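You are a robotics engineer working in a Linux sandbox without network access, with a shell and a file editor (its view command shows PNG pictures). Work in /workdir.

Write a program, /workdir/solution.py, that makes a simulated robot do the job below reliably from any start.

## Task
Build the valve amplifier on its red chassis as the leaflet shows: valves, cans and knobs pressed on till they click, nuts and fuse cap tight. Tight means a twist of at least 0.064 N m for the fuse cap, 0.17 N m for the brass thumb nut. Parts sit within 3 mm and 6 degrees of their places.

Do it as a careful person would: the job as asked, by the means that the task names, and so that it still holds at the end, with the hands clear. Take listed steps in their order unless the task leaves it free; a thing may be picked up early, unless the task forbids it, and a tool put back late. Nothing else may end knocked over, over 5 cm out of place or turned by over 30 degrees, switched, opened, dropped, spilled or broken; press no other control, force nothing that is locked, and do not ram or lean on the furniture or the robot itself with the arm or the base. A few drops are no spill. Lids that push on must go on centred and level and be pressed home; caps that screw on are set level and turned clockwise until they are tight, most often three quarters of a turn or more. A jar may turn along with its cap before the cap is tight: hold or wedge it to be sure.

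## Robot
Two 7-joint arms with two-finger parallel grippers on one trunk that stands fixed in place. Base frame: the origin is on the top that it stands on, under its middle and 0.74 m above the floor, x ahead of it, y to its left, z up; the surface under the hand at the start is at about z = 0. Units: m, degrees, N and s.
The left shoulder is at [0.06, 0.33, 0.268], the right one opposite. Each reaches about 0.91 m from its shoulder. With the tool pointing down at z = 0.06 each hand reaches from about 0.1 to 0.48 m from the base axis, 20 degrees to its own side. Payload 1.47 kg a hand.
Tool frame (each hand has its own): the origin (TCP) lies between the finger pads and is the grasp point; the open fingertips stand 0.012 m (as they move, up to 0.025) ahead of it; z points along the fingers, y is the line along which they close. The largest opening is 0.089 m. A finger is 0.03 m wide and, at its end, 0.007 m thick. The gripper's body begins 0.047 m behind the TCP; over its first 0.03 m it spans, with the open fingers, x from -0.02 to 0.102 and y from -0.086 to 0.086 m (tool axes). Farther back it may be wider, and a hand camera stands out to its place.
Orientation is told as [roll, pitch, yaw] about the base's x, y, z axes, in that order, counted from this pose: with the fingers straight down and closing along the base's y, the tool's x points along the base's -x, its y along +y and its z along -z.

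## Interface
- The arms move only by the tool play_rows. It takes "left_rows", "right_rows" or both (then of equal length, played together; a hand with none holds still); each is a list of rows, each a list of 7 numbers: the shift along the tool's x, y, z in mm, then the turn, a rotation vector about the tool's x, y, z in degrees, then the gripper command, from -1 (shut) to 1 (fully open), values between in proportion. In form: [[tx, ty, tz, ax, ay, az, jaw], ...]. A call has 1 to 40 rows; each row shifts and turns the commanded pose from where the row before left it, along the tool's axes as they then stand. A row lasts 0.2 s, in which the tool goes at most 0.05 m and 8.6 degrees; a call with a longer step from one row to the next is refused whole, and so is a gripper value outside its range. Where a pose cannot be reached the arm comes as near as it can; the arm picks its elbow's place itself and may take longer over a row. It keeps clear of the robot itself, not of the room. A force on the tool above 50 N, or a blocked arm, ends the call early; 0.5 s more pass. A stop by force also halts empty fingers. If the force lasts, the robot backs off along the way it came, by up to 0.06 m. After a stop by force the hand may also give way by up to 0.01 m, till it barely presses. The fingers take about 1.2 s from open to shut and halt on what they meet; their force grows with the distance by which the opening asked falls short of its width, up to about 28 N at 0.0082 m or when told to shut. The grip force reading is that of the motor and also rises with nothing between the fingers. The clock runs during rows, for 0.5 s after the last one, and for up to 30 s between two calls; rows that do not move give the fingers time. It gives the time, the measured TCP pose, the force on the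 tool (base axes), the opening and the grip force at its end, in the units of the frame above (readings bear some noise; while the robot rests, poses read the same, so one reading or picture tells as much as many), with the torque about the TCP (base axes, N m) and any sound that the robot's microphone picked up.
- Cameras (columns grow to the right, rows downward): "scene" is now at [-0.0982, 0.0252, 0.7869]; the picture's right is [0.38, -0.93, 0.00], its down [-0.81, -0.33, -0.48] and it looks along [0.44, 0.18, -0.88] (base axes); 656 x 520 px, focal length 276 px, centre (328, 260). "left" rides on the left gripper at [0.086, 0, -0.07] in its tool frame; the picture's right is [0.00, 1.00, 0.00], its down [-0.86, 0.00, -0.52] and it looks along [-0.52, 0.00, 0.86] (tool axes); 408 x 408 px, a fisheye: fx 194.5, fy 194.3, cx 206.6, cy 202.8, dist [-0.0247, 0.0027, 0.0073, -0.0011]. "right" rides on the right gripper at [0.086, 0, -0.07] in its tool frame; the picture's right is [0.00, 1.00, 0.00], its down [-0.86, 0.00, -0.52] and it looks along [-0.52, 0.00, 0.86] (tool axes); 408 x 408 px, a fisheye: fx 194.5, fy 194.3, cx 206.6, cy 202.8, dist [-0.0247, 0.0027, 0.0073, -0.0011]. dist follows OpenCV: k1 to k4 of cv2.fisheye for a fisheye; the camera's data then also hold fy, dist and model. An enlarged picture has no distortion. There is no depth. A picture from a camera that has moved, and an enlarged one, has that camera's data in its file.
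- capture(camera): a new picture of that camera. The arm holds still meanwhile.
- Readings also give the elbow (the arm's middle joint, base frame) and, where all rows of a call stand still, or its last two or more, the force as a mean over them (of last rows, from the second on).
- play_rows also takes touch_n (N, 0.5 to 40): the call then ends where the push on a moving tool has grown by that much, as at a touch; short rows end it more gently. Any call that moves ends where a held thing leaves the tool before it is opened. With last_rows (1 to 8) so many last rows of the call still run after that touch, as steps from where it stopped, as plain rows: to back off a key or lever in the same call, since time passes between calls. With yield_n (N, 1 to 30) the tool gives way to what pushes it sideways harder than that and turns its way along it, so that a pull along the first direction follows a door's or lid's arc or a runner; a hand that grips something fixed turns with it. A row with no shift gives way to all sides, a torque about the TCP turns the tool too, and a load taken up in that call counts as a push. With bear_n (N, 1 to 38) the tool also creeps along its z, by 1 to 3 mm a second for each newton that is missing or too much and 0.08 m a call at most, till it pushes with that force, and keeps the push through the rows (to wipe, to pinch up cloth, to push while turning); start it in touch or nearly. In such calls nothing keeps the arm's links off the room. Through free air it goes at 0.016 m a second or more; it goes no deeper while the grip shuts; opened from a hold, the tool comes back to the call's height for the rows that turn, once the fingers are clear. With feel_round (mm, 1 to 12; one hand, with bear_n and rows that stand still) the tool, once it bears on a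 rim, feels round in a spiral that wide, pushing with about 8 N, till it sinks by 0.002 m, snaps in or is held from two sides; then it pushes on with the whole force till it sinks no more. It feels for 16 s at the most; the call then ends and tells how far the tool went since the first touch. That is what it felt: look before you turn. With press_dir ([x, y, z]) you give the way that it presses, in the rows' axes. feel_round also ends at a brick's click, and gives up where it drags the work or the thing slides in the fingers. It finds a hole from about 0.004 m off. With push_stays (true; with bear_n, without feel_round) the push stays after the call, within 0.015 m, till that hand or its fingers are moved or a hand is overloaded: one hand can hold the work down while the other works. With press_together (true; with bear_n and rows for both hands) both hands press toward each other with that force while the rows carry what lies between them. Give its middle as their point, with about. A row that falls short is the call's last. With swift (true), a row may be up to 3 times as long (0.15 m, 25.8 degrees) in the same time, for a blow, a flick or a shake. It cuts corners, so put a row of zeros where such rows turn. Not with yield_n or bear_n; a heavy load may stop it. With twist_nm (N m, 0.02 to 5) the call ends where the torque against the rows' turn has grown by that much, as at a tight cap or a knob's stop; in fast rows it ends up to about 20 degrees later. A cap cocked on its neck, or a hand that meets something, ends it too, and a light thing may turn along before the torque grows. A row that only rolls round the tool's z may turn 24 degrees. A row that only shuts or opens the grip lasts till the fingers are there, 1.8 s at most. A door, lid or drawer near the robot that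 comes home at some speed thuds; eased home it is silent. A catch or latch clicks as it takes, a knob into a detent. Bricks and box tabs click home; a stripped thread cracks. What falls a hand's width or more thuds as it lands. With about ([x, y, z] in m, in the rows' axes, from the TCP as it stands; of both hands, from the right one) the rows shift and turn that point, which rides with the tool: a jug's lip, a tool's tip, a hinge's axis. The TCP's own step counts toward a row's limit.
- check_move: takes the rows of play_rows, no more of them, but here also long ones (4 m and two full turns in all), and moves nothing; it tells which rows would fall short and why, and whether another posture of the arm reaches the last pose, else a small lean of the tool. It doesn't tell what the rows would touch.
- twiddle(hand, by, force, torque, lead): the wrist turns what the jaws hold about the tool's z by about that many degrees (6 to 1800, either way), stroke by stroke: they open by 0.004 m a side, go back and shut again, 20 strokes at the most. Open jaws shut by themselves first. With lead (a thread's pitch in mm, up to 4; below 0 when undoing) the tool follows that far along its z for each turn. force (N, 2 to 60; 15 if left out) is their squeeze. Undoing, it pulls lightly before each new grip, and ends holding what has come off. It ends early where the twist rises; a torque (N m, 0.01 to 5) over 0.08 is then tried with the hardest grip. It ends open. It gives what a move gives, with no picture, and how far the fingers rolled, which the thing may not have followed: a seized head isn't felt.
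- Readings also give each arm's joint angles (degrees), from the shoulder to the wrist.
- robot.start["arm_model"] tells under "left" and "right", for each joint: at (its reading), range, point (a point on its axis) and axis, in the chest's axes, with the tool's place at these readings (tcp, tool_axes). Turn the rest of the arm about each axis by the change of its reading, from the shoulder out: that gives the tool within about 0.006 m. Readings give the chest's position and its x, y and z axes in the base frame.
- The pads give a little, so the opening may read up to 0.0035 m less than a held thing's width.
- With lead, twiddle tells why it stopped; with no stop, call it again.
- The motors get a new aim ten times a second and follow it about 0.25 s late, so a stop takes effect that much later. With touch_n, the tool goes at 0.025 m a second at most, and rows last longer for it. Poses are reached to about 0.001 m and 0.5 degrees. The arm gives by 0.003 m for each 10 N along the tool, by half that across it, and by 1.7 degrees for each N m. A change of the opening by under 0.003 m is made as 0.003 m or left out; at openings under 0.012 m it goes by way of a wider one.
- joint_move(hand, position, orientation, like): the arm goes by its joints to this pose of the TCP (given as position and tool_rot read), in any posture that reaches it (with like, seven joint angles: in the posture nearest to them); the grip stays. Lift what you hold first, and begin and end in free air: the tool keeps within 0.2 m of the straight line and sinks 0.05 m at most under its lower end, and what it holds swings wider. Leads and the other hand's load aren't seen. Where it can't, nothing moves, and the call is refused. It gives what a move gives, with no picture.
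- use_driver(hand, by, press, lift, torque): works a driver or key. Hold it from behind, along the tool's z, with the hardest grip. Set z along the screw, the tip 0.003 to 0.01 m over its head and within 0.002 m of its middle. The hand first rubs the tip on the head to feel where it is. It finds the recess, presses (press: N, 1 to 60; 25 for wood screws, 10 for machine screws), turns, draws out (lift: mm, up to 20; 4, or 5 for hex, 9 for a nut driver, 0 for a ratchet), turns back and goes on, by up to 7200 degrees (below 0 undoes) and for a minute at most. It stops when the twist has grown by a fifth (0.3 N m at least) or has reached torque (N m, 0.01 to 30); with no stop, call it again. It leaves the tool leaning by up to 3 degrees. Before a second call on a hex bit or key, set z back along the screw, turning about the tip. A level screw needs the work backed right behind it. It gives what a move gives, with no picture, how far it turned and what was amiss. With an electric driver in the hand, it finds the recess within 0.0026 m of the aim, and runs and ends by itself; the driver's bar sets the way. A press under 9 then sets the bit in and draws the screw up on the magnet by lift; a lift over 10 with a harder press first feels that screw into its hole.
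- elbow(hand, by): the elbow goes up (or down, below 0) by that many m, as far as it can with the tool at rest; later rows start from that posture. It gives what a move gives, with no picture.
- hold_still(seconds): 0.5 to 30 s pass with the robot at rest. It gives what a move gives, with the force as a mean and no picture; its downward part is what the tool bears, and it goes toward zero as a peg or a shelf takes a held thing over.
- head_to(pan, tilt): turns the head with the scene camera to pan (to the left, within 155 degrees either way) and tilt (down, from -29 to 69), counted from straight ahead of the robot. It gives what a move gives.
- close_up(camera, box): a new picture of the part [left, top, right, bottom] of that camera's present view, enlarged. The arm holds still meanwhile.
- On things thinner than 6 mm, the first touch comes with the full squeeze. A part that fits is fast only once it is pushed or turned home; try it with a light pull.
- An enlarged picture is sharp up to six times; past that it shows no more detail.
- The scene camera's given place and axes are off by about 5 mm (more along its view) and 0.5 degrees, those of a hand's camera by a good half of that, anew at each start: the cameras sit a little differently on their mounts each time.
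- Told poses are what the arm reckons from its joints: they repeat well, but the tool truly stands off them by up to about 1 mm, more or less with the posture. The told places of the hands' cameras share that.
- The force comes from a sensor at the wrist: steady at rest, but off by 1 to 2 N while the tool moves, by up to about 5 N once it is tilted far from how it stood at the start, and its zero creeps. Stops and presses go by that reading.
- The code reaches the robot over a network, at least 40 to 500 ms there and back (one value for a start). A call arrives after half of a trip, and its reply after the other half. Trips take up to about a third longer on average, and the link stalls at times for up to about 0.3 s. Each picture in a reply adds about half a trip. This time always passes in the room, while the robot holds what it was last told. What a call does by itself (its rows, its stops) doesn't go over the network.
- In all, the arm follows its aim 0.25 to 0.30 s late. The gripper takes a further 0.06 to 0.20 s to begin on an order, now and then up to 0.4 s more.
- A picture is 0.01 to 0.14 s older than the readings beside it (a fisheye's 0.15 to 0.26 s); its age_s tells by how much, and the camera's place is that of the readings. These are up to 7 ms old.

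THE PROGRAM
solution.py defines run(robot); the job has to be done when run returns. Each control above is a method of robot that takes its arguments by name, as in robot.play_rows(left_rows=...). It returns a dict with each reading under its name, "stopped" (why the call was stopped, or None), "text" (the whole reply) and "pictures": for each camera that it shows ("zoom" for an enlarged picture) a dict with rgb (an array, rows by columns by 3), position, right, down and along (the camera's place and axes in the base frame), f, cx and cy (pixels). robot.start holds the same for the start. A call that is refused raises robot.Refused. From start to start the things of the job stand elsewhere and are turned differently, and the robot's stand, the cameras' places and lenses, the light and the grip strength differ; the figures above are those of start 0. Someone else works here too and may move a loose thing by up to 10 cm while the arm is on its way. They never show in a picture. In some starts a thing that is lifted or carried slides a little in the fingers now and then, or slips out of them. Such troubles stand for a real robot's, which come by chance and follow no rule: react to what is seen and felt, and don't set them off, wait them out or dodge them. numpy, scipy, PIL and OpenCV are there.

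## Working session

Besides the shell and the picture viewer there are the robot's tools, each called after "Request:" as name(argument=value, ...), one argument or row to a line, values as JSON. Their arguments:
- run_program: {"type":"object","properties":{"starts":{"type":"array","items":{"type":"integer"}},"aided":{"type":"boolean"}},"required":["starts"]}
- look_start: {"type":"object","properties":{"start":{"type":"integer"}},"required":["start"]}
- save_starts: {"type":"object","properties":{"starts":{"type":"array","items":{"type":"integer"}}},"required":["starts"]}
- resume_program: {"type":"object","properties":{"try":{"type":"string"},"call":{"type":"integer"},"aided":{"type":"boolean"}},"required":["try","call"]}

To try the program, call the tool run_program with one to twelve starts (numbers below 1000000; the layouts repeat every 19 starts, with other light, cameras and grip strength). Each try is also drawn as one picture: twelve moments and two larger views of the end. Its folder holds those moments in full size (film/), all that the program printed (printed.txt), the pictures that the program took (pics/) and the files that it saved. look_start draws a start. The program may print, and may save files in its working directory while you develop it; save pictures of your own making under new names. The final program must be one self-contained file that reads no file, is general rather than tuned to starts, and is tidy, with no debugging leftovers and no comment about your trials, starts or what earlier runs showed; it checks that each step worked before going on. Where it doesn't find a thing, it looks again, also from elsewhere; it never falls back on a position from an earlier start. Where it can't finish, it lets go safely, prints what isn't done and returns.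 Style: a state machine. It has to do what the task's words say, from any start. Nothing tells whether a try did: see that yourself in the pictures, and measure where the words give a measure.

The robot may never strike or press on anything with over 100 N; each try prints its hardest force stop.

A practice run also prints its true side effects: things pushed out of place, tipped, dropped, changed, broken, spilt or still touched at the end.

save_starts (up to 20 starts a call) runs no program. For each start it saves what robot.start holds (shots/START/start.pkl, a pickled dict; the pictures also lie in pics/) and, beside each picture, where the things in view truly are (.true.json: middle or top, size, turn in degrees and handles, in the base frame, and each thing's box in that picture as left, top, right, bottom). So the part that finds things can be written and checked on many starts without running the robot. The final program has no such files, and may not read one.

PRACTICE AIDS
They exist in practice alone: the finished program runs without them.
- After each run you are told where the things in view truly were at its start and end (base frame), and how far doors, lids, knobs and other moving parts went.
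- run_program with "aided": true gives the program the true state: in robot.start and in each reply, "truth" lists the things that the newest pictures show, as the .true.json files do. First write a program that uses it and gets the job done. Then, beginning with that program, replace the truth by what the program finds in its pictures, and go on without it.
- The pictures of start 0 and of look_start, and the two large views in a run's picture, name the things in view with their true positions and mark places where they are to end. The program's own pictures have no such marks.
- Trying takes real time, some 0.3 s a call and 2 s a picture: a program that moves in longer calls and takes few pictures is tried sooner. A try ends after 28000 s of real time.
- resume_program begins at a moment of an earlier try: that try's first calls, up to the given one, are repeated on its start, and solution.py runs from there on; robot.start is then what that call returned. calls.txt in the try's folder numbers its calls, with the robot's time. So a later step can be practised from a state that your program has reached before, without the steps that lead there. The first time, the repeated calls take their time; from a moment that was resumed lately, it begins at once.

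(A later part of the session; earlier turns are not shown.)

View /workdir/pics/m.png

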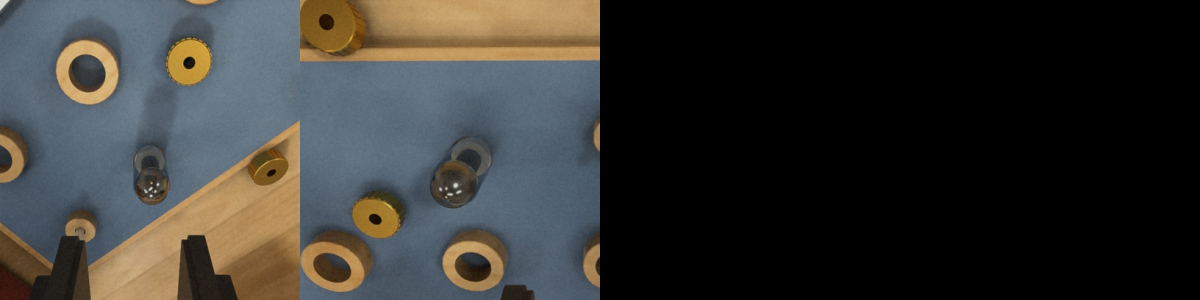

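```bash
cd /workdir/dev/src; wc -l *; cat 00_head.py 10_robot.py
```

```text
   141 00_head.py
   255 10_robot.py
   128 20_chassis.py
   205 30_parts.py
   241 35_vision.py
   141 40_bench.py
   247 50_motion.py
   138 55_eyes.py
   319 60_plan.py
   402 70_job.py
  2217 total
"""Builds the valve amplifier in the order of its leaflet.

The hand cameras find the chassis and the loose parts. Each part is picked up, passed to the other
hand if it does not stand upright, felt into its place and pressed or screwed home.
Lengths are in metres, except in the tables marked mm; angles are in degrees.
"""
import itertools
from dataclasses import dataclass, replace
from enum import Enum, auto
from functools import cache, cached_property, partial, reduce

import cv2
import numpy as np
from scipy.optimize import least_squares
from scipy.spatial import cKDTree
from scipy.spatial.transform import Rotation

MM = 1e-3
UP = np.array([0.0, 0.0, 1.0])
OTHER = {"left": "right", "right": "left"}


class Setback(Exception):
    """A step did not work out, and the state machine has to recover."""


# ---------------------------------------------------------------------------------------------- geometry

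def unit(v):
    v = np.asarray(v, float)
    return v / np.maximum(np.linalg.norm(v, axis=-1, keepdims=True), 1e-12)


def rotation(vector):
    return Rotation.from_rotvec(vector, degrees=True).as_matrix()


def rotation_vector(R):
    return Rotation.from_matrix(R).as_rotvec(degrees=True)


def heading(angle):
    angle = np.radians(angle)
    return np.stack([np.cos(angle), np.sin(angle), np.zeros_like(angle)], -1)


def bearing(v):
    return np.degrees(np.arctan2(v[..., 1], v[..., 0]))


def wrap(angle):
    return (angle + 180) % 360 - 180


def angle_between(a, b):
    return np.degrees(np.arccos(np.clip(np.sum(a * b, -1), -1, 1)))


def frame(z, x=None):
    """Axes with the given z, and with x as near as can be to the given one (by default a level one)."""
    z = unit(z)
    x = np.cross(UP, z) + [1e-6, 0, 0] if x is None else np.asarray(x, float)
    x = unit(x - np.sum(x * z, -1, keepdims=True) * z)
    return np.stack(np.broadcast_arrays(x, np.cross(z, x), z), -1)


def grid(*axes):
    """All combinations of the given values, one column for each."""
    return [a.ravel() for a in np.meshgrid(*axes, indexing="ij")]


@dataclass
class Solid:
    """A box, or a cylinder along its own z."""
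    centre: np.ndarray
    axes: np.ndarray
    half: np.ndarray
    round: bool = False

    def distance(self, points):
        x, y, z = np.abs(np.tensordot(self.axes, points - self.centre, (0, -1)))
        x, y = (-1.0, np.sqrt(x * x + y * y)) if self.round else (x, y)
        over = [x - self.half[0], y - self.half[1], z - self.half[2]]
        return np.sqrt(sum(np.maximum(each, 0) ** 2 for each in over)) + np.minimum(reduce(np.maximum, over), 0)

    def surface(self, step):
        """Points on its skin, about a step apart."""
        x, y, z = (np.linspace(-h, h, int(2 * h / step) + 2) for h in self.half)
        if self.round:
            angle, z = grid(np.linspace(0, 360, max(8, int(6.3 * self.half[0] / step)), endpoint=False), z)
            local = self.half[0] * heading(angle) + z[:, None] * UP
        else:
            local = np.stack(grid(x, y, z), 1)
            local = local[np.isclose(np.abs(local), self.half).any(1)]
        return local @ self.axes.T + self.centre


def box(centre, size, yaw=0.0):
    return Solid(np.array(centre, float), rotation(yaw * UP), np.array(size) / 2)


def rod(start, end, radius):
    start, end = np.array(start, float), np.array(end, float)
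    half = np.array([radius, radius, np.linalg.norm(end - start) / 2])
    return Solid((start + end) / 2, frame(end - start), half, True)


def placed(points, p, R):
    """Points given in tool axes, as they stand at each of the poses."""
    return points @ np.swapaxes(R, -1, -2) + p[..., None, :]


def clearance(points, solids):
    return np.min([solid.distance(points) for solid in solids], 0)


def bunched(points):
    """The points in equal bunches of near neighbours."""
    bunches = np.resize(points, (1, 1 << len(points).bit_length(), 3))
    while bunches.shape[1] > 64:
        widest = np.ptp(bunches, axis=1).argmax(1)[:, None, None]
        order = np.argsort(np.take_along_axis(bunches, widest, 2), 1)
        bunches = np.take_along_axis(bunches, order, 1).reshape(2 * len(bunches), -1, 3)
    return bunches


def gaps(points, p, R, solids, limit):
    """For each pose, the least distance of the points (tool axes) from the solids, up to the limit."""
    bunches = bunched(points)
    middles = bunches.mean(1)
    radii = np.linalg.norm(bunches - middles[:, None], axis=2).max(1)
    middles, least = placed(middles, p, R), np.full(len(p), limit)
    low, high = middles.min(0, initial=9), middles.max(0, initial=-9)
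    for solid in solids:
        reach = np.abs(solid.axes) @ solid.half + limit + radii[:, None]
        some = np.flatnonzero(((low < solid.centre + reach) & (high > solid.centre - reach)).all(1))
        pose, k = np.nonzero((solid.distance(middles[:, some]) - radii[some] < least[:, None]) & (least[:, None] > -0.005))
        np.minimum.at(least, pose, solid.distance(placed(bunches[some[k]], p[pose], R[pose])).min(1))
    return least


# ---------------------------------------------------------------------------------------------- the robot

FULL_OPENING = 0.0887
PAD_WIDTH, PAD_LENGTH = 0.030, 0.037
MAST = rod([0, 0, 0], [-0.03, 0, 0.7], 0.055)
PARK = {"left": (45, 0.45, 0.28), "right": (-20, 0.36, 0.28)}   # bearing and distance from the shoulder, height


def tip_depth(opening):
    """How far the fingertips stand ahead of the TCP; the fingers swing on 55 mm links."""
    return np.sqrt(0.055 ** 2 - (opening / 2 - 0.009) ** 2) - 0.0299


def pointing_down(camera_bearing):
    return frame(-UP, heading(camera_bearing))


def finger_points(opening):
    """The skin of both fingers and their links, in tool axes."""
    inner, tip = opening / 2 / MM, tip_depth(opening) / MM
    pieces = [box([0, inner + 3.5, tip - 18.5], [30, 7, 37]).surface(5),
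              box([0, inner + 10, tip - 25], [15, 6, 32]).surface(7),
              box([0, inner + 11, tip - 52], [30, 14, 30]).surface(10)]
    elbow = min(inner + 52, 86)
    for a, b in (((inner + 15, tip - 40), (elbow, tip - 66)), ((elbow, tip - 68), (50, tip - 92))):
        pieces += [np.linspace([x, *a], [x, *b], 10) for x in (-8, 0, 8)]
    finger = np.vstack(pieces) * MM
    return np.vstack([finger, finger * [1, -1, 1]])


def body_points():
    """The skin of the gripper's body, its camera and the wrist, in tool axes."""
    pieces = []
    for z in np.arange(-46, -151, -8):
        share = (-46 - z) / 104
        ring = heading(np.arange(0, 360, 10.0))
        ring = np.sign(ring) * np.abs(ring) ** (0.6 + 0.3 * share)
        pieces.append(ring * [26 + 11 * share, 51 - 7 * share ** 3, 0] + z * UP)
    pieces += [pieces[0] * [scale, scale, 1] for scale in (0.35, 0.7)]
    pieces += [rod([0, 0, -160], [0, 0, -285], 40).surface(16),
               box([-45, 0, -101], [26, 36, 38]).surface(9),
               Solid(np.array([89.0, 0, -82]), rotation([0, -31, 0]), np.array([14.0, 14, 12])).surface(8),
               rod([33, 0, -120], [80, 0, -90], 6).surface(9)]
    return np.vstack(pieces) * MM


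BODY_POINTS = body_points()


@cache
def hand_points(opening):
    return np.vstack([finger_points(opening), BODY_POINTS])


class Arm:
    """Kinematics of one arm, from the robot's own description of it."""

    def __init__(self, model, chest, chest_axes):
        chest_axes = np.array(chest_axes)
        self.at = np.array(model["at"])
        self.low, self.high = np.array(model["range"]).T
        self.points = np.array(model["point"]) @ chest_axes + chest
        self.axes = unit(np.array(model["axis"]) @ chest_axes)
        self.tcp = np.array(model["tcp"]) @ chest_axes + chest
        tool = np.array(model["tool_axes"]) @ chest_axes
        self.tool = frame(tool[2], tool[0])
        self.shoulder = self.points[1]
        self.foot = self.shoulder * [1, 1, 0]

    def forward(self, q):
        """For rows of joint angles: the tool's position and axes, and each joint's point and axis."""
        turn, shift = np.tile(np.eye(3), (len(q), 1, 1)), np.zeros((len(q), 3))
        points, axes = [], []
        for j in range(7):
            points.append(turn @ self.points[j] + shift)
            axes.append(turn @ self.axes[j])
            turn = turn @ rotation(self.axes[j] * (q[:, j, None] - self.at[j]))
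            shift = points[-1] - turn @ self.points[j]
        return turn @ self.tcp + shift, turn @ self.tool, np.stack(points, 1), np.stack(axes, 1)

    def solve(self, p, R):
        """For rows of poses: the elbow-up joint angles, and their ease (degrees left to the nearest limit)."""
        wrist = p - 0.27 * R[:, :, 2] - self.shoulder
        span = np.linalg.norm(wrist, axis=1)
        q = np.zeros((len(p), 7))
        q[:, 0] = np.sign(self.axes[0, 2]) * bearing(wrist)
        q[:, 1] = np.interp(span, [0.2, 0.45, 0.68], [-45, 0, 50])
        q[:, 3] = np.interp(span, [0.2, 0.45, 0.68], [160, 110, 35])
        q[:, 5] = 180 - q[:, 3] - q[:, 1]
        roll = np.einsum("ni,nij->nj", R[:, :, 0], self.forward(q)[1])
        q[:, 6] = bearing(roll) * np.sign(self.axes[6] @ self.tool[:, 2])
        free = [0, 1, 3, 4, 5, 6]
        for _ in range(16):
            at, turn, points, axes = self.forward(q)
            miss = np.c_[p - at, 0.2 * np.radians(rotation_vector(R @ np.swapaxes(turn, 1, 2)))]
            J = np.concatenate([np.cross(axes, at[:, None] - points), 0.2 * axes], 2)[:, free]
            step = np.degrees(np.linalg.solve(J @ np.swapaxes(J, 1, 2) + 1e-4 * np.eye(6), J @ miss[..., None]))
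            q[:, free] += step[..., 0] / np.maximum(1, np.abs(step).max(1) / 25)
        q[:, 6] = wrap(q[:, 6])
        low = np.maximum(self.low, [-110, -100, -90, 30, -140, 5, -160])
        high = np.minimum(self.high, [110, 100, 90, 180, 140, 170, 160])
        past_mast = MAST.distance(np.linspace(points[:, 3], points[:, 6], 6)).min(0) - 0.05
        ease = np.minimum(np.minimum(q - low, high - q).min(1), 500 * past_mast)
        return q, np.where(np.linalg.norm(miss, axis=1) < 0.0005, ease, -180)

    def column(self):
        return rod(self.foot, self.shoulder + 0.06 * UP, 0.072)

    def links(self, q):
        """The moving links at these joint angles, with the berth that the controller gives them."""
        tcp, _, points, axes = (a[0] for a in self.forward(np.array([q])))
        housing = rod(self.shoulder, self.shoulder + 0.135 * np.sign(self.axes[0, 2]) * axes[1], 0.066)
        return [housing] + [rod(a, b, 0.07) for a, b in itertools.pairwise([*points[[1, 3, 4, 6]], tcp])]


class Rig:
    """The robot's controls, told in poses of the base frame. All moves start from the measured pose."""

    def __init__(self, robot):
        self.robot = robot
        self.reading = start = robot.start
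        self.arms = {hand: Arm(start["arm_model"][hand], start["chest position"], start["chest axes"])
                     for hand in OTHER}
        self.jaws = {hand: self.opening(hand) for hand in OTHER}
        self.cameras = {hand: Camera(start["pictures"][hand], *self.pose(hand)) for hand in OTHER}

    def pose(self, hand):
        turn = Rotation.from_euler("xyz", self.reading[hand + "_tool_rot"], degrees=True).as_matrix()
        return np.array(self.reading[hand + "_position"]), turn * [-1, 1, -1]

    def opening(self, hand):
        return self.reading[hand + "_grip_width"]

    def force(self, hand):
        return np.array(self.reading[hand + "_ft_force"])

    def torque(self, hand):
        return np.array(self.reading[hand + "_wrist_torque"])

    def joints(self, hand):
        return np.array(self.reading[hand + "_joint angles"])

    def told(self, words):
        return words in self.reading["text"]

    def call(self, name, **arguments):
        try:
            reply = getattr(self.robot, name)(**arguments)
        except self.robot.Refused as refusal:
            raise Setback(f"{name} was refused: {refusal}") from refusal
        if "left_position" in reply:
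            self.reading = reply
        return reply

    def row(self, hand, shift=(0, 0, 0), turn=(0, 0, 0)):
        jaw = np.clip(2 * self.jaws[hand] / FULL_OPENING - 1, -1, 1)
        return [float(v) for v in (*np.divide(shift, MM), *turn, jaw)]

    def rows(self, hand, poses):
        return [self.row(hand, (p1 - p0) @ R0, rotation_vector(R0.T @ R1))
                for (p0, R0), (p1, R1) in itertools.pairwise([self.pose(hand), *poses])]

    def play(self, rows, **options):
        """Plays each hand's rows together; tells why they were stopped, if they were."""
        count = max(map(len, rows.values()))
        rows = {hand: some + [self.row(hand)] * (count - len(some)) for hand, some in rows.items()}
        for first in range(0, count, 40):
            self.call("play_rows", **{hand + "_rows": some[first:first + 40] for hand, some in rows.items()}, **options)
            if self.reading["stopped"]:
                break
        return self.reading["stopped"]

    def follow(self, paths, **options):
        return self.play({hand: self.rows(hand, poses) for hand, poses in paths.items()}, **options)

    def reaches(self, paths):
        """Asks the controller whether the hands can go through these poses without meeting the robot."""
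        count = max(map(len, paths.values()))
        keep = np.unique(np.linspace(count - 1, 0, min(count, 40)).round().astype(int))
        rows = {hand + "_rows": self.rows(hand, [poses[min(i, len(poses) - 1)] for i in keep])
                for hand, poses in paths.items()}
        return "fall short" not in self.call("check_move", **rows)["text"]

    def move(self, hand, p, R=None, step=0.03, **options):
        """Goes in a straight line; tells why it was stopped, if it was."""
        start = self.pose(hand)
        return self.follow({hand: line(start, (p, start[1] if R is None else R), step, 8)}, **options)

    def shift(self, hand, by, **options):
        return self.move(hand, self.pose(hand)[0] + by, **options)

    def grip(self, hand, opening):
        self.jaws[hand] = opening
        self.play({hand: [self.row(hand)]})
        return self.opening(hand)

    def photograph(self, hand, points):
        """An enlarged picture that takes in the points."""
        camera = self.cameras[hand]
        return self.call("close_up", camera=hand, box=camera.box_round(points, *self.pose(hand)))["pictures"]["zoom"]


def line(start, end, step, turn):
    """Poses from one to another in steps of at most the given length and angle."""
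    (p0, R0), (p1, R1) = start, end
    vector = rotation_vector(R1 @ R0.T)
    count = int(max(np.linalg.norm(p1 - p0) / step, np.linalg.norm(vector) / turn)) + 1
    return [(p0 + (p1 - p0) * k / count, rotation(vector * k / count) @ R0) for k in range(1, count + 1)]


class Camera:
    """A hand camera: its fisheye lens, its told place on the tool, the error found in that place,
    and the tones in which it sees the bench top."""

    def __init__(self, picture, p, R):
        self.lens = np.array([[picture["f"], 0, picture["cx"]], [0, picture["fy"], picture["cy"]], [0, 0, 1]])
        self.distortion = np.array(picture["dist"], float)
        self.size = picture["rgb"].shape[0]
        self.place = (picture["position"] - p) @ R
        self.axes = R.T @ picture_axes(picture)
        self.error = np.zeros(6)
        self.wood = np.array([5.05, 0.43, 0.0])

    def box_round(self, points, p, R):
        rays = ((points - p) @ R - self.place) @ self.axes
        rays[:, 2] = np.maximum(rays[:, 2], 0.01)
        pixels = cv2.fisheye.projectPoints(rays[None], np.zeros(3), np.zeros(3), self.lens, self.distortion)[0][0]
        pixels = np.clip(pixels, 0, self.size)
        half = max(np.ptp(pixels, axis=0).max(), self.size / 6) / 2
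        middle = np.clip((pixels.min(0) + pixels.max(0)) / 2, half, self.size - half)
        return [float(v) for v in np.clip([*(middle - half), *(middle + half)], 0, self.size)]


def picture_axes(picture):
    return frame(picture["along"], picture["right"])


def true_place(picture, error):
    axes = picture_axes(picture)
    return picture["position"] + axes @ error[:3], axes @ rotation(error[3:])


def project(picture, error, points):
    eye, axes = true_place(picture, error)
    rays = (points - eye) @ axes
    return picture["f"] * rays[..., :2] / np.maximum(rays[..., 2:], 1e-3) + [picture["cx"] - 0.5, picture["cy"] - 0.5]


def on_level(picture, error, pixel, z):
    """Where the ray through a pixel meets the given height."""
    eye, axes = true_place(picture, error)
    ray = axes @ np.r_[(pixel - [picture["cx"] - 0.5, picture["cy"] - 0.5]) / picture["f"], 1]
    return eye + ray * (z - eye[2]) / ray[2]
```

```bash
cd /workdir/dev/src; cat 50_motion.py
```

```text
# ---------------------------------------------------------------------------------------------- getting about

NO_POINTS = np.zeros((0, 3))
FAIRWAY = 0.32   # the x at which there is the most room between the robot and the back of the bench
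TUCK = 25        # the first joint's angle in an arm that is tucked in


def stacked(poses):
    return np.array([p for p, _ in poses]), np.array([R for _, R in poses])


def lifted(pose, by):
    return pose[0] + by * UP, pose[1]


def drawn_back(pose, by):
    return pose[0] - by * pose[1][:, 2], pose[1]


def swung(pose, pivot, angles):
    """The pose turned clockwise by each of the angles about an upright line."""
    return [(pivot + turn @ (pose[0] - pivot), turn @ pose[1]) for turn in rotation(-np.outer(angles, UP))]


class Mover:
    """Takes the hands from place to place, clear of everything that is known to stand on the bench."""

    def __init__(self, rig, bench):
        self.rig, self.bench = rig, bench
        self.load = {hand: NO_POINTS for hand in OTHER}   # the skin of what each hand holds, in tool axes

    def park_pose(self, hand):
        direction, distance, height = PARK[hand]
        return self.rig.arms[hand].foot + distance * heading(direction) + height * UP, pointing_down(direction)

    def parked(self, hand):
        return np.linalg.norm(self.rig.pose(hand)[0] - self.park_pose(hand)[0]) < 0.02

    def parked_joints(self, hand, tucked=False):
        """An arm that is tucked in has its shoulder turned clockwise, so that its housing points away from the work."""
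        q = self.rig.arms[hand].solve(*stacked([self.park_pose(hand)]))[0][0]
        if tucked:
            q[0], q[2] = TUCK, q[0] - TUCK
        return q

    def obstacles(self, hand, but=None, tucked=False):
        """What stands on the bench, and the other arm as it stands when it is parked."""
        other = OTHER[hand]
        q = self.rig.joints(other) if self.parked(other) and not tucked else self.parked_joints(other, tucked)
        return self.bench.solids(but) + self.rig.arms[other].links(q)

    def skin(self, hand):
        return np.vstack([hand_points(max(self.rig.jaws[hand], self.rig.opening(hand))), self.load[hand]])

    def sweep(self, hand, start, end):
        """Poses from one to another by way of evenly turning joints, which keeps within the joints' limits;
        but the way neither sags nor bulges toward the back of the bench."""
        arm = self.rig.arms[hand]
        q, ease = arm.solve(*stacked([start, end]))
        if ease.min() < -20:
            return None
        for count in range(1, 80):
            share = np.linspace(0, 1, count + 1)
            p, R = arm.forward(q[0] + share[:, None] * (q[1] - q[0]))[:2]
            chord = np.linspace(p[0], p[-1], count + 1)
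            p[:, 0], p[:, 2] = np.minimum(p[:, 0], np.maximum(chord[:, 0], FAIRWAY)), np.maximum(p[:, 2], chord[:, 2])
            turns = np.linalg.norm(rotation_vector(R[1:] @ np.swapaxes(R[:-1], 1, 2)), axis=1)
            if np.linalg.norm(np.diff(p, axis=0), axis=1).max() < 0.075 and turns.max() < 20:
                return [*zip(p[1:-1], R[1:-1]), end]
        return None

    def raised(self, hand, pose, points, height):
        """The pose lifted until all the points are above the height, and drawn in as far as reach demands."""
        p, R = pose
        arm = self.rig.arms[hand]
        lift = max(0.0, height - placed(points, p, R)[:, 2].min())
        options = p + lift * UP + np.linspace(0, lift, 8)[:, None] * unit((arm.foot - p) * [1, 1, 0])
        ease = arm.solve(options, np.tile(R, (8, 1, 1)))[1]
        return options[np.argmax(ease > 0)], R

    def load_room(self, hand, poses):
        """The least room between a hand's load and the arms. The controller does not know of the load."""
        if not len(self.load[hand]):
            return np.inf
        arm, (p, R) = self.rig.arms[hand], stacked(poses)
        others = self.rig.arms[OTHER[hand]].links(self.rig.joints(OTHER[hand]))
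        return min(clearance(points, others + arm.links(q)[:2]).min()
                   for points, q in zip(placed(self.load[hand][::3], p, R), arm.solve(p, R)[0]))

    def route(self, hand, goal, beside=()):
        """A clear way to the goal (up, across and down, as low as the things on the bench allow), or None."""
        start, points, solids = self.rig.pose(hand), self.skin(hand), [*self.bench.solids(), *beside]
        at_ends = room(points, *stacked([start, goal]), solids).min() - 0.002
        for detour, height in itertools.product((0, 0.4, 1), (0.07, 0.12, 0.175, 0.22, 0.29)):
            high_start, high_goal = high = [self.raised(hand, pose, points, height) for pose in (start, goal)]
            wide_start, wide_goal = ((p + [detour * (FAIRWAY - p[0]), 0, 0], R) for p, R in high)
            across = self.sweep(hand, wide_start, wide_goal)
            if across is None:
                continue
            if detour:
                across = legs(high_start, [wide_start], 0.05) + across + legs(wide_goal, [high_goal], 0.05)
            level = [pose for a, b in itertools.pairwise([high_start, *across]) for pose in line(a, b, 0.02, 7)]
            upright = line(start, high_start, 0.015, 8) + line(high_goal, goal, 0.015, 8)
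            if (room(points, *stacked(level), solids).min() >= (0.012 if height < 0.175 else min(0.012, at_ends))
                    and room(points, *stacked(upright), solids).min() >= min(0.003, at_ends)
                    and self.load_room(hand, level + upright) >= min(0, self.load_room(hand, [start]) - 0.002)):
                up = legs(start, [high_start], 0.05) if high_start[0][2] > start[0][2] else []
                down = [high_goal] + line(high_goal, goal, 0.05, 8) if high_goal[0][2] > goal[0][2] else []
                return up + across + down + [goal]
        return None

    def drive(self, paths):
        stopped = self.rig.follow(paths, swift=True)
        for hand, path in paths.items():
            p, R = self.rig.pose(hand)
            if stopped or np.linalg.norm(p - path[-1][0]) > 0.008 or np.abs(R - path[-1][1]).max() > 0.06:
                raise Setback(f"the {hand} hand did not get there: {stopped or 'out of reach'}")

    def hand_solids(self, hand):
        """Roughly the room that a hand and its load take up."""
        bunches = bunched(placed(self.skin(hand), *self.rig.pose(hand)))
        return [box((bunch.min(0) + bunch.max(0)) / 2, np.ptp(bunch, axis=0)) for bunch in bunches]

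    def parking(self, hand):
        """The way to the parking place as {hand: path}; nothing if the hand is there already."""
        if self.parked(hand):
            return {}
        path = self.route(hand, self.park_pose(hand), self.hand_solids(OTHER[hand]))
        if path is None:
            raise Setback(f"no clear way to park the {hand} hand")
        return {hand: path}

    def park(self, hand):
        if path := self.parking(hand):
            self.drive(path)

    def set_posture(self, hand, tucked=False):
        """Puts a parked arm's joints in order; the controller lets the elbow wander as the hand goes about."""
        rig, q = self.rig, self.parked_joints(hand, tucked)
        sunk = rig.arms[hand].forward(q[None])[2][0, 3, 2] - rig.reading[hand + "_elbow"][2]
        if sunk > 0.03:
            rig.call("elbow", hand=hand, by=float(sunk))
        rig.call("joint_move", hand=hand, position=rig.reading[hand + "_position"], orientation=rig.reading[hand + "_tool_rot"],
                 like=q.tolist())

    def tuck(self, hand):
        self.park(hand)
        if abs(self.rig.joints(hand)[0] - TUCK) > 10:
            self.set_posture(hand, True)

    def go(self, hand, goal, later=(), meeting=False):
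        """Takes a hand to its goal, if the arm can also go on from there through the later poses.
        The other hand gets out of the way, unless the two are meeting."""
        other = OTHER[hand]
        awry = self.parked(hand) and abs(self.rig.joints(hand)[2]) > 45
        if (len(self.load[hand]) or awry) and not meeting:
            self.park(other)
        if awry:
            self.set_posture(hand)
        path = self.route(hand, goal, self.hand_solids(other) if meeting else ())
        if path is None:
            return False
        whole, aside = {hand: path + legs(path[-1], later)}, {} if meeting else self.parking(other)
        if aside and not self.rig.reaches(whole | aside):
            self.drive(aside)
            aside = {}
        if not aside and not self.rig.reaches(whole):
            return False
        self.drive({hand: path} | aside)
        return True

    def feel_way(self, hand, pose):
        """Goes straight to a pose, ready to stop at a touch. Gives the distance by which it was stopped short."""
        if self.rig.move(hand, *pose, step=0.003, touch_n=4):
            return np.linalg.norm(self.rig.pose(hand)[0] - pose[0])
        return 0.0

    def back_off(self, hand):
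        """Frees a hand that has no load from what it may grip, and draws it back from the other hand;
        or takes a hand up from whatever it is close to."""
        rig, empty = self.rig, not len(self.load[hand])
        if empty and rig.jaws[hand] == 0:
            rig.grip(hand, min(rig.opening(hand) + 0.008, FULL_OPENING))
        p, R = rig.pose(hand)
        if np.linalg.norm(p - rig.pose(OTHER[hand])[0]) < 0.12:
            if empty:
                rig.move(hand, *drawn_back((p, R), 0.08))
        elif room(self.skin(hand), p[None], R[None], self.bench.solids(), 0.03)[0] < 0.03:
            rig.shift(hand, 0.06 * UP)

    def look_at(self, hand, marks, azimuth, slant, distance, facing=None, strict=4, field=56):
        """Points the hand down where its camera sees the marks from about this side, slant and distance.
        The stricter, the more of those it gives up to have every mark in sight and within the field (degrees)."""
        arm, camera = self.rig.arms[hand], self.rig.cameras[hand]
        facing = bearing(self.rig.pose(hand)[1][:, 0]) if facing is None else facing
        swing, steep, far, turn = grid(np.arange(-60, 61, 20.0), [2.2, 1, 0.6, 0.2, -1, -2.2], [1, 1.25, 1.6], np.arange(-180, 180, 20.0))
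        slants = np.radians(slant * steep)[:, None]
        eyes = marks.mean(0) + distance * far[:, None] * (np.sin(slants) * heading(azimuth + swing) + np.cos(slants) * UP)
        R = pointing_down(facing + turn)
        p = eyes - R @ camera.place
        points, solids, rays = self.skin(hand), self.obstacles(hand), unit((marks - eyes[:, None]) @ R)
        behind_hand = cKDTree(unit(points - camera.place)).query(rays)[0] < 0.05
        off_axis = angle_between(rays, camera.axes[:, 2])
        cost = (np.abs(swing) / 50 + 2 * np.abs(1 - steep) + 2 * (far - 1) + np.abs(turn) / 200 + shortfall(arm.solve(p, R)[1])
                + (strict * (behind_hand | (off_axis > field)) + (off_axis / 45) ** 3).mean(1))

        def hindrance(rows):
            sight = np.linspace(marks, eyes[rows, None], 40, axis=2)[:, :, 3:]
            blocked = clearance(sight, solids).min(2) < 0
            return strict * blocked.mean(1) + np.where(room(points, p[rows], R[rows], solids, 0.03) > 0.02, 0, np.inf)

        if not any(self.go(hand, (p[i], R[i])) for i, _ in itertools.islice(best_of(cost, p, R, hindrance), 12)):
            raise Setback("found nowhere to look from")


def room(points, p, R, solids, limit=0.015):
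    """For each pose, how much room the bench top and the solids leave round the points (tool axes)."""
    return np.minimum(gaps(points, p, R, solids, limit), (R[:, 2] @ points.T).min(1) + p[:, 2])


def best_of(cost, p, R, extra_cost):
    """Yields (index, total cost) of poses, best first. The extra cost, slow to work out, is only asked for
    where it can matter. A caller who asks for more did not like the last pose, so its likes are put back."""
    total, known = cost.astype(float), np.zeros(len(cost), bool)
    while len(total) and np.isfinite(total.min()):
        best = total.argmin()
        if known[best]:
            yield best, total[best]
            total += 0.7 * ((np.linalg.norm(p - p[best], axis=1) < 0.05) & (np.abs(R - R[best]).max((1, 2)) < 0.3))
            total[best] = np.inf
        else:
            rows = np.argsort(np.where(known, np.inf, total))[:min(60 + known.sum() // 2, 3000)]
            rows = rows[~known[rows] & np.isfinite(total[rows])]
            total[rows] += extra_cost(rows)
            known[rows] = True


def legs(start, poses, step=0.03):
    """Straight, unhurried legs through the poses, with a halt at the end of each."""
    return [pose for a, b in itertools.pairwise([start, *poses]) for pose in line(a, b, step, 8) + [b]]


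def shortfall(ease):
    """The cost of working near the limits of the joints."""
    return np.where(ease < 1, np.inf, np.maximum(0, 1 - ease / 12) ** 2)
```

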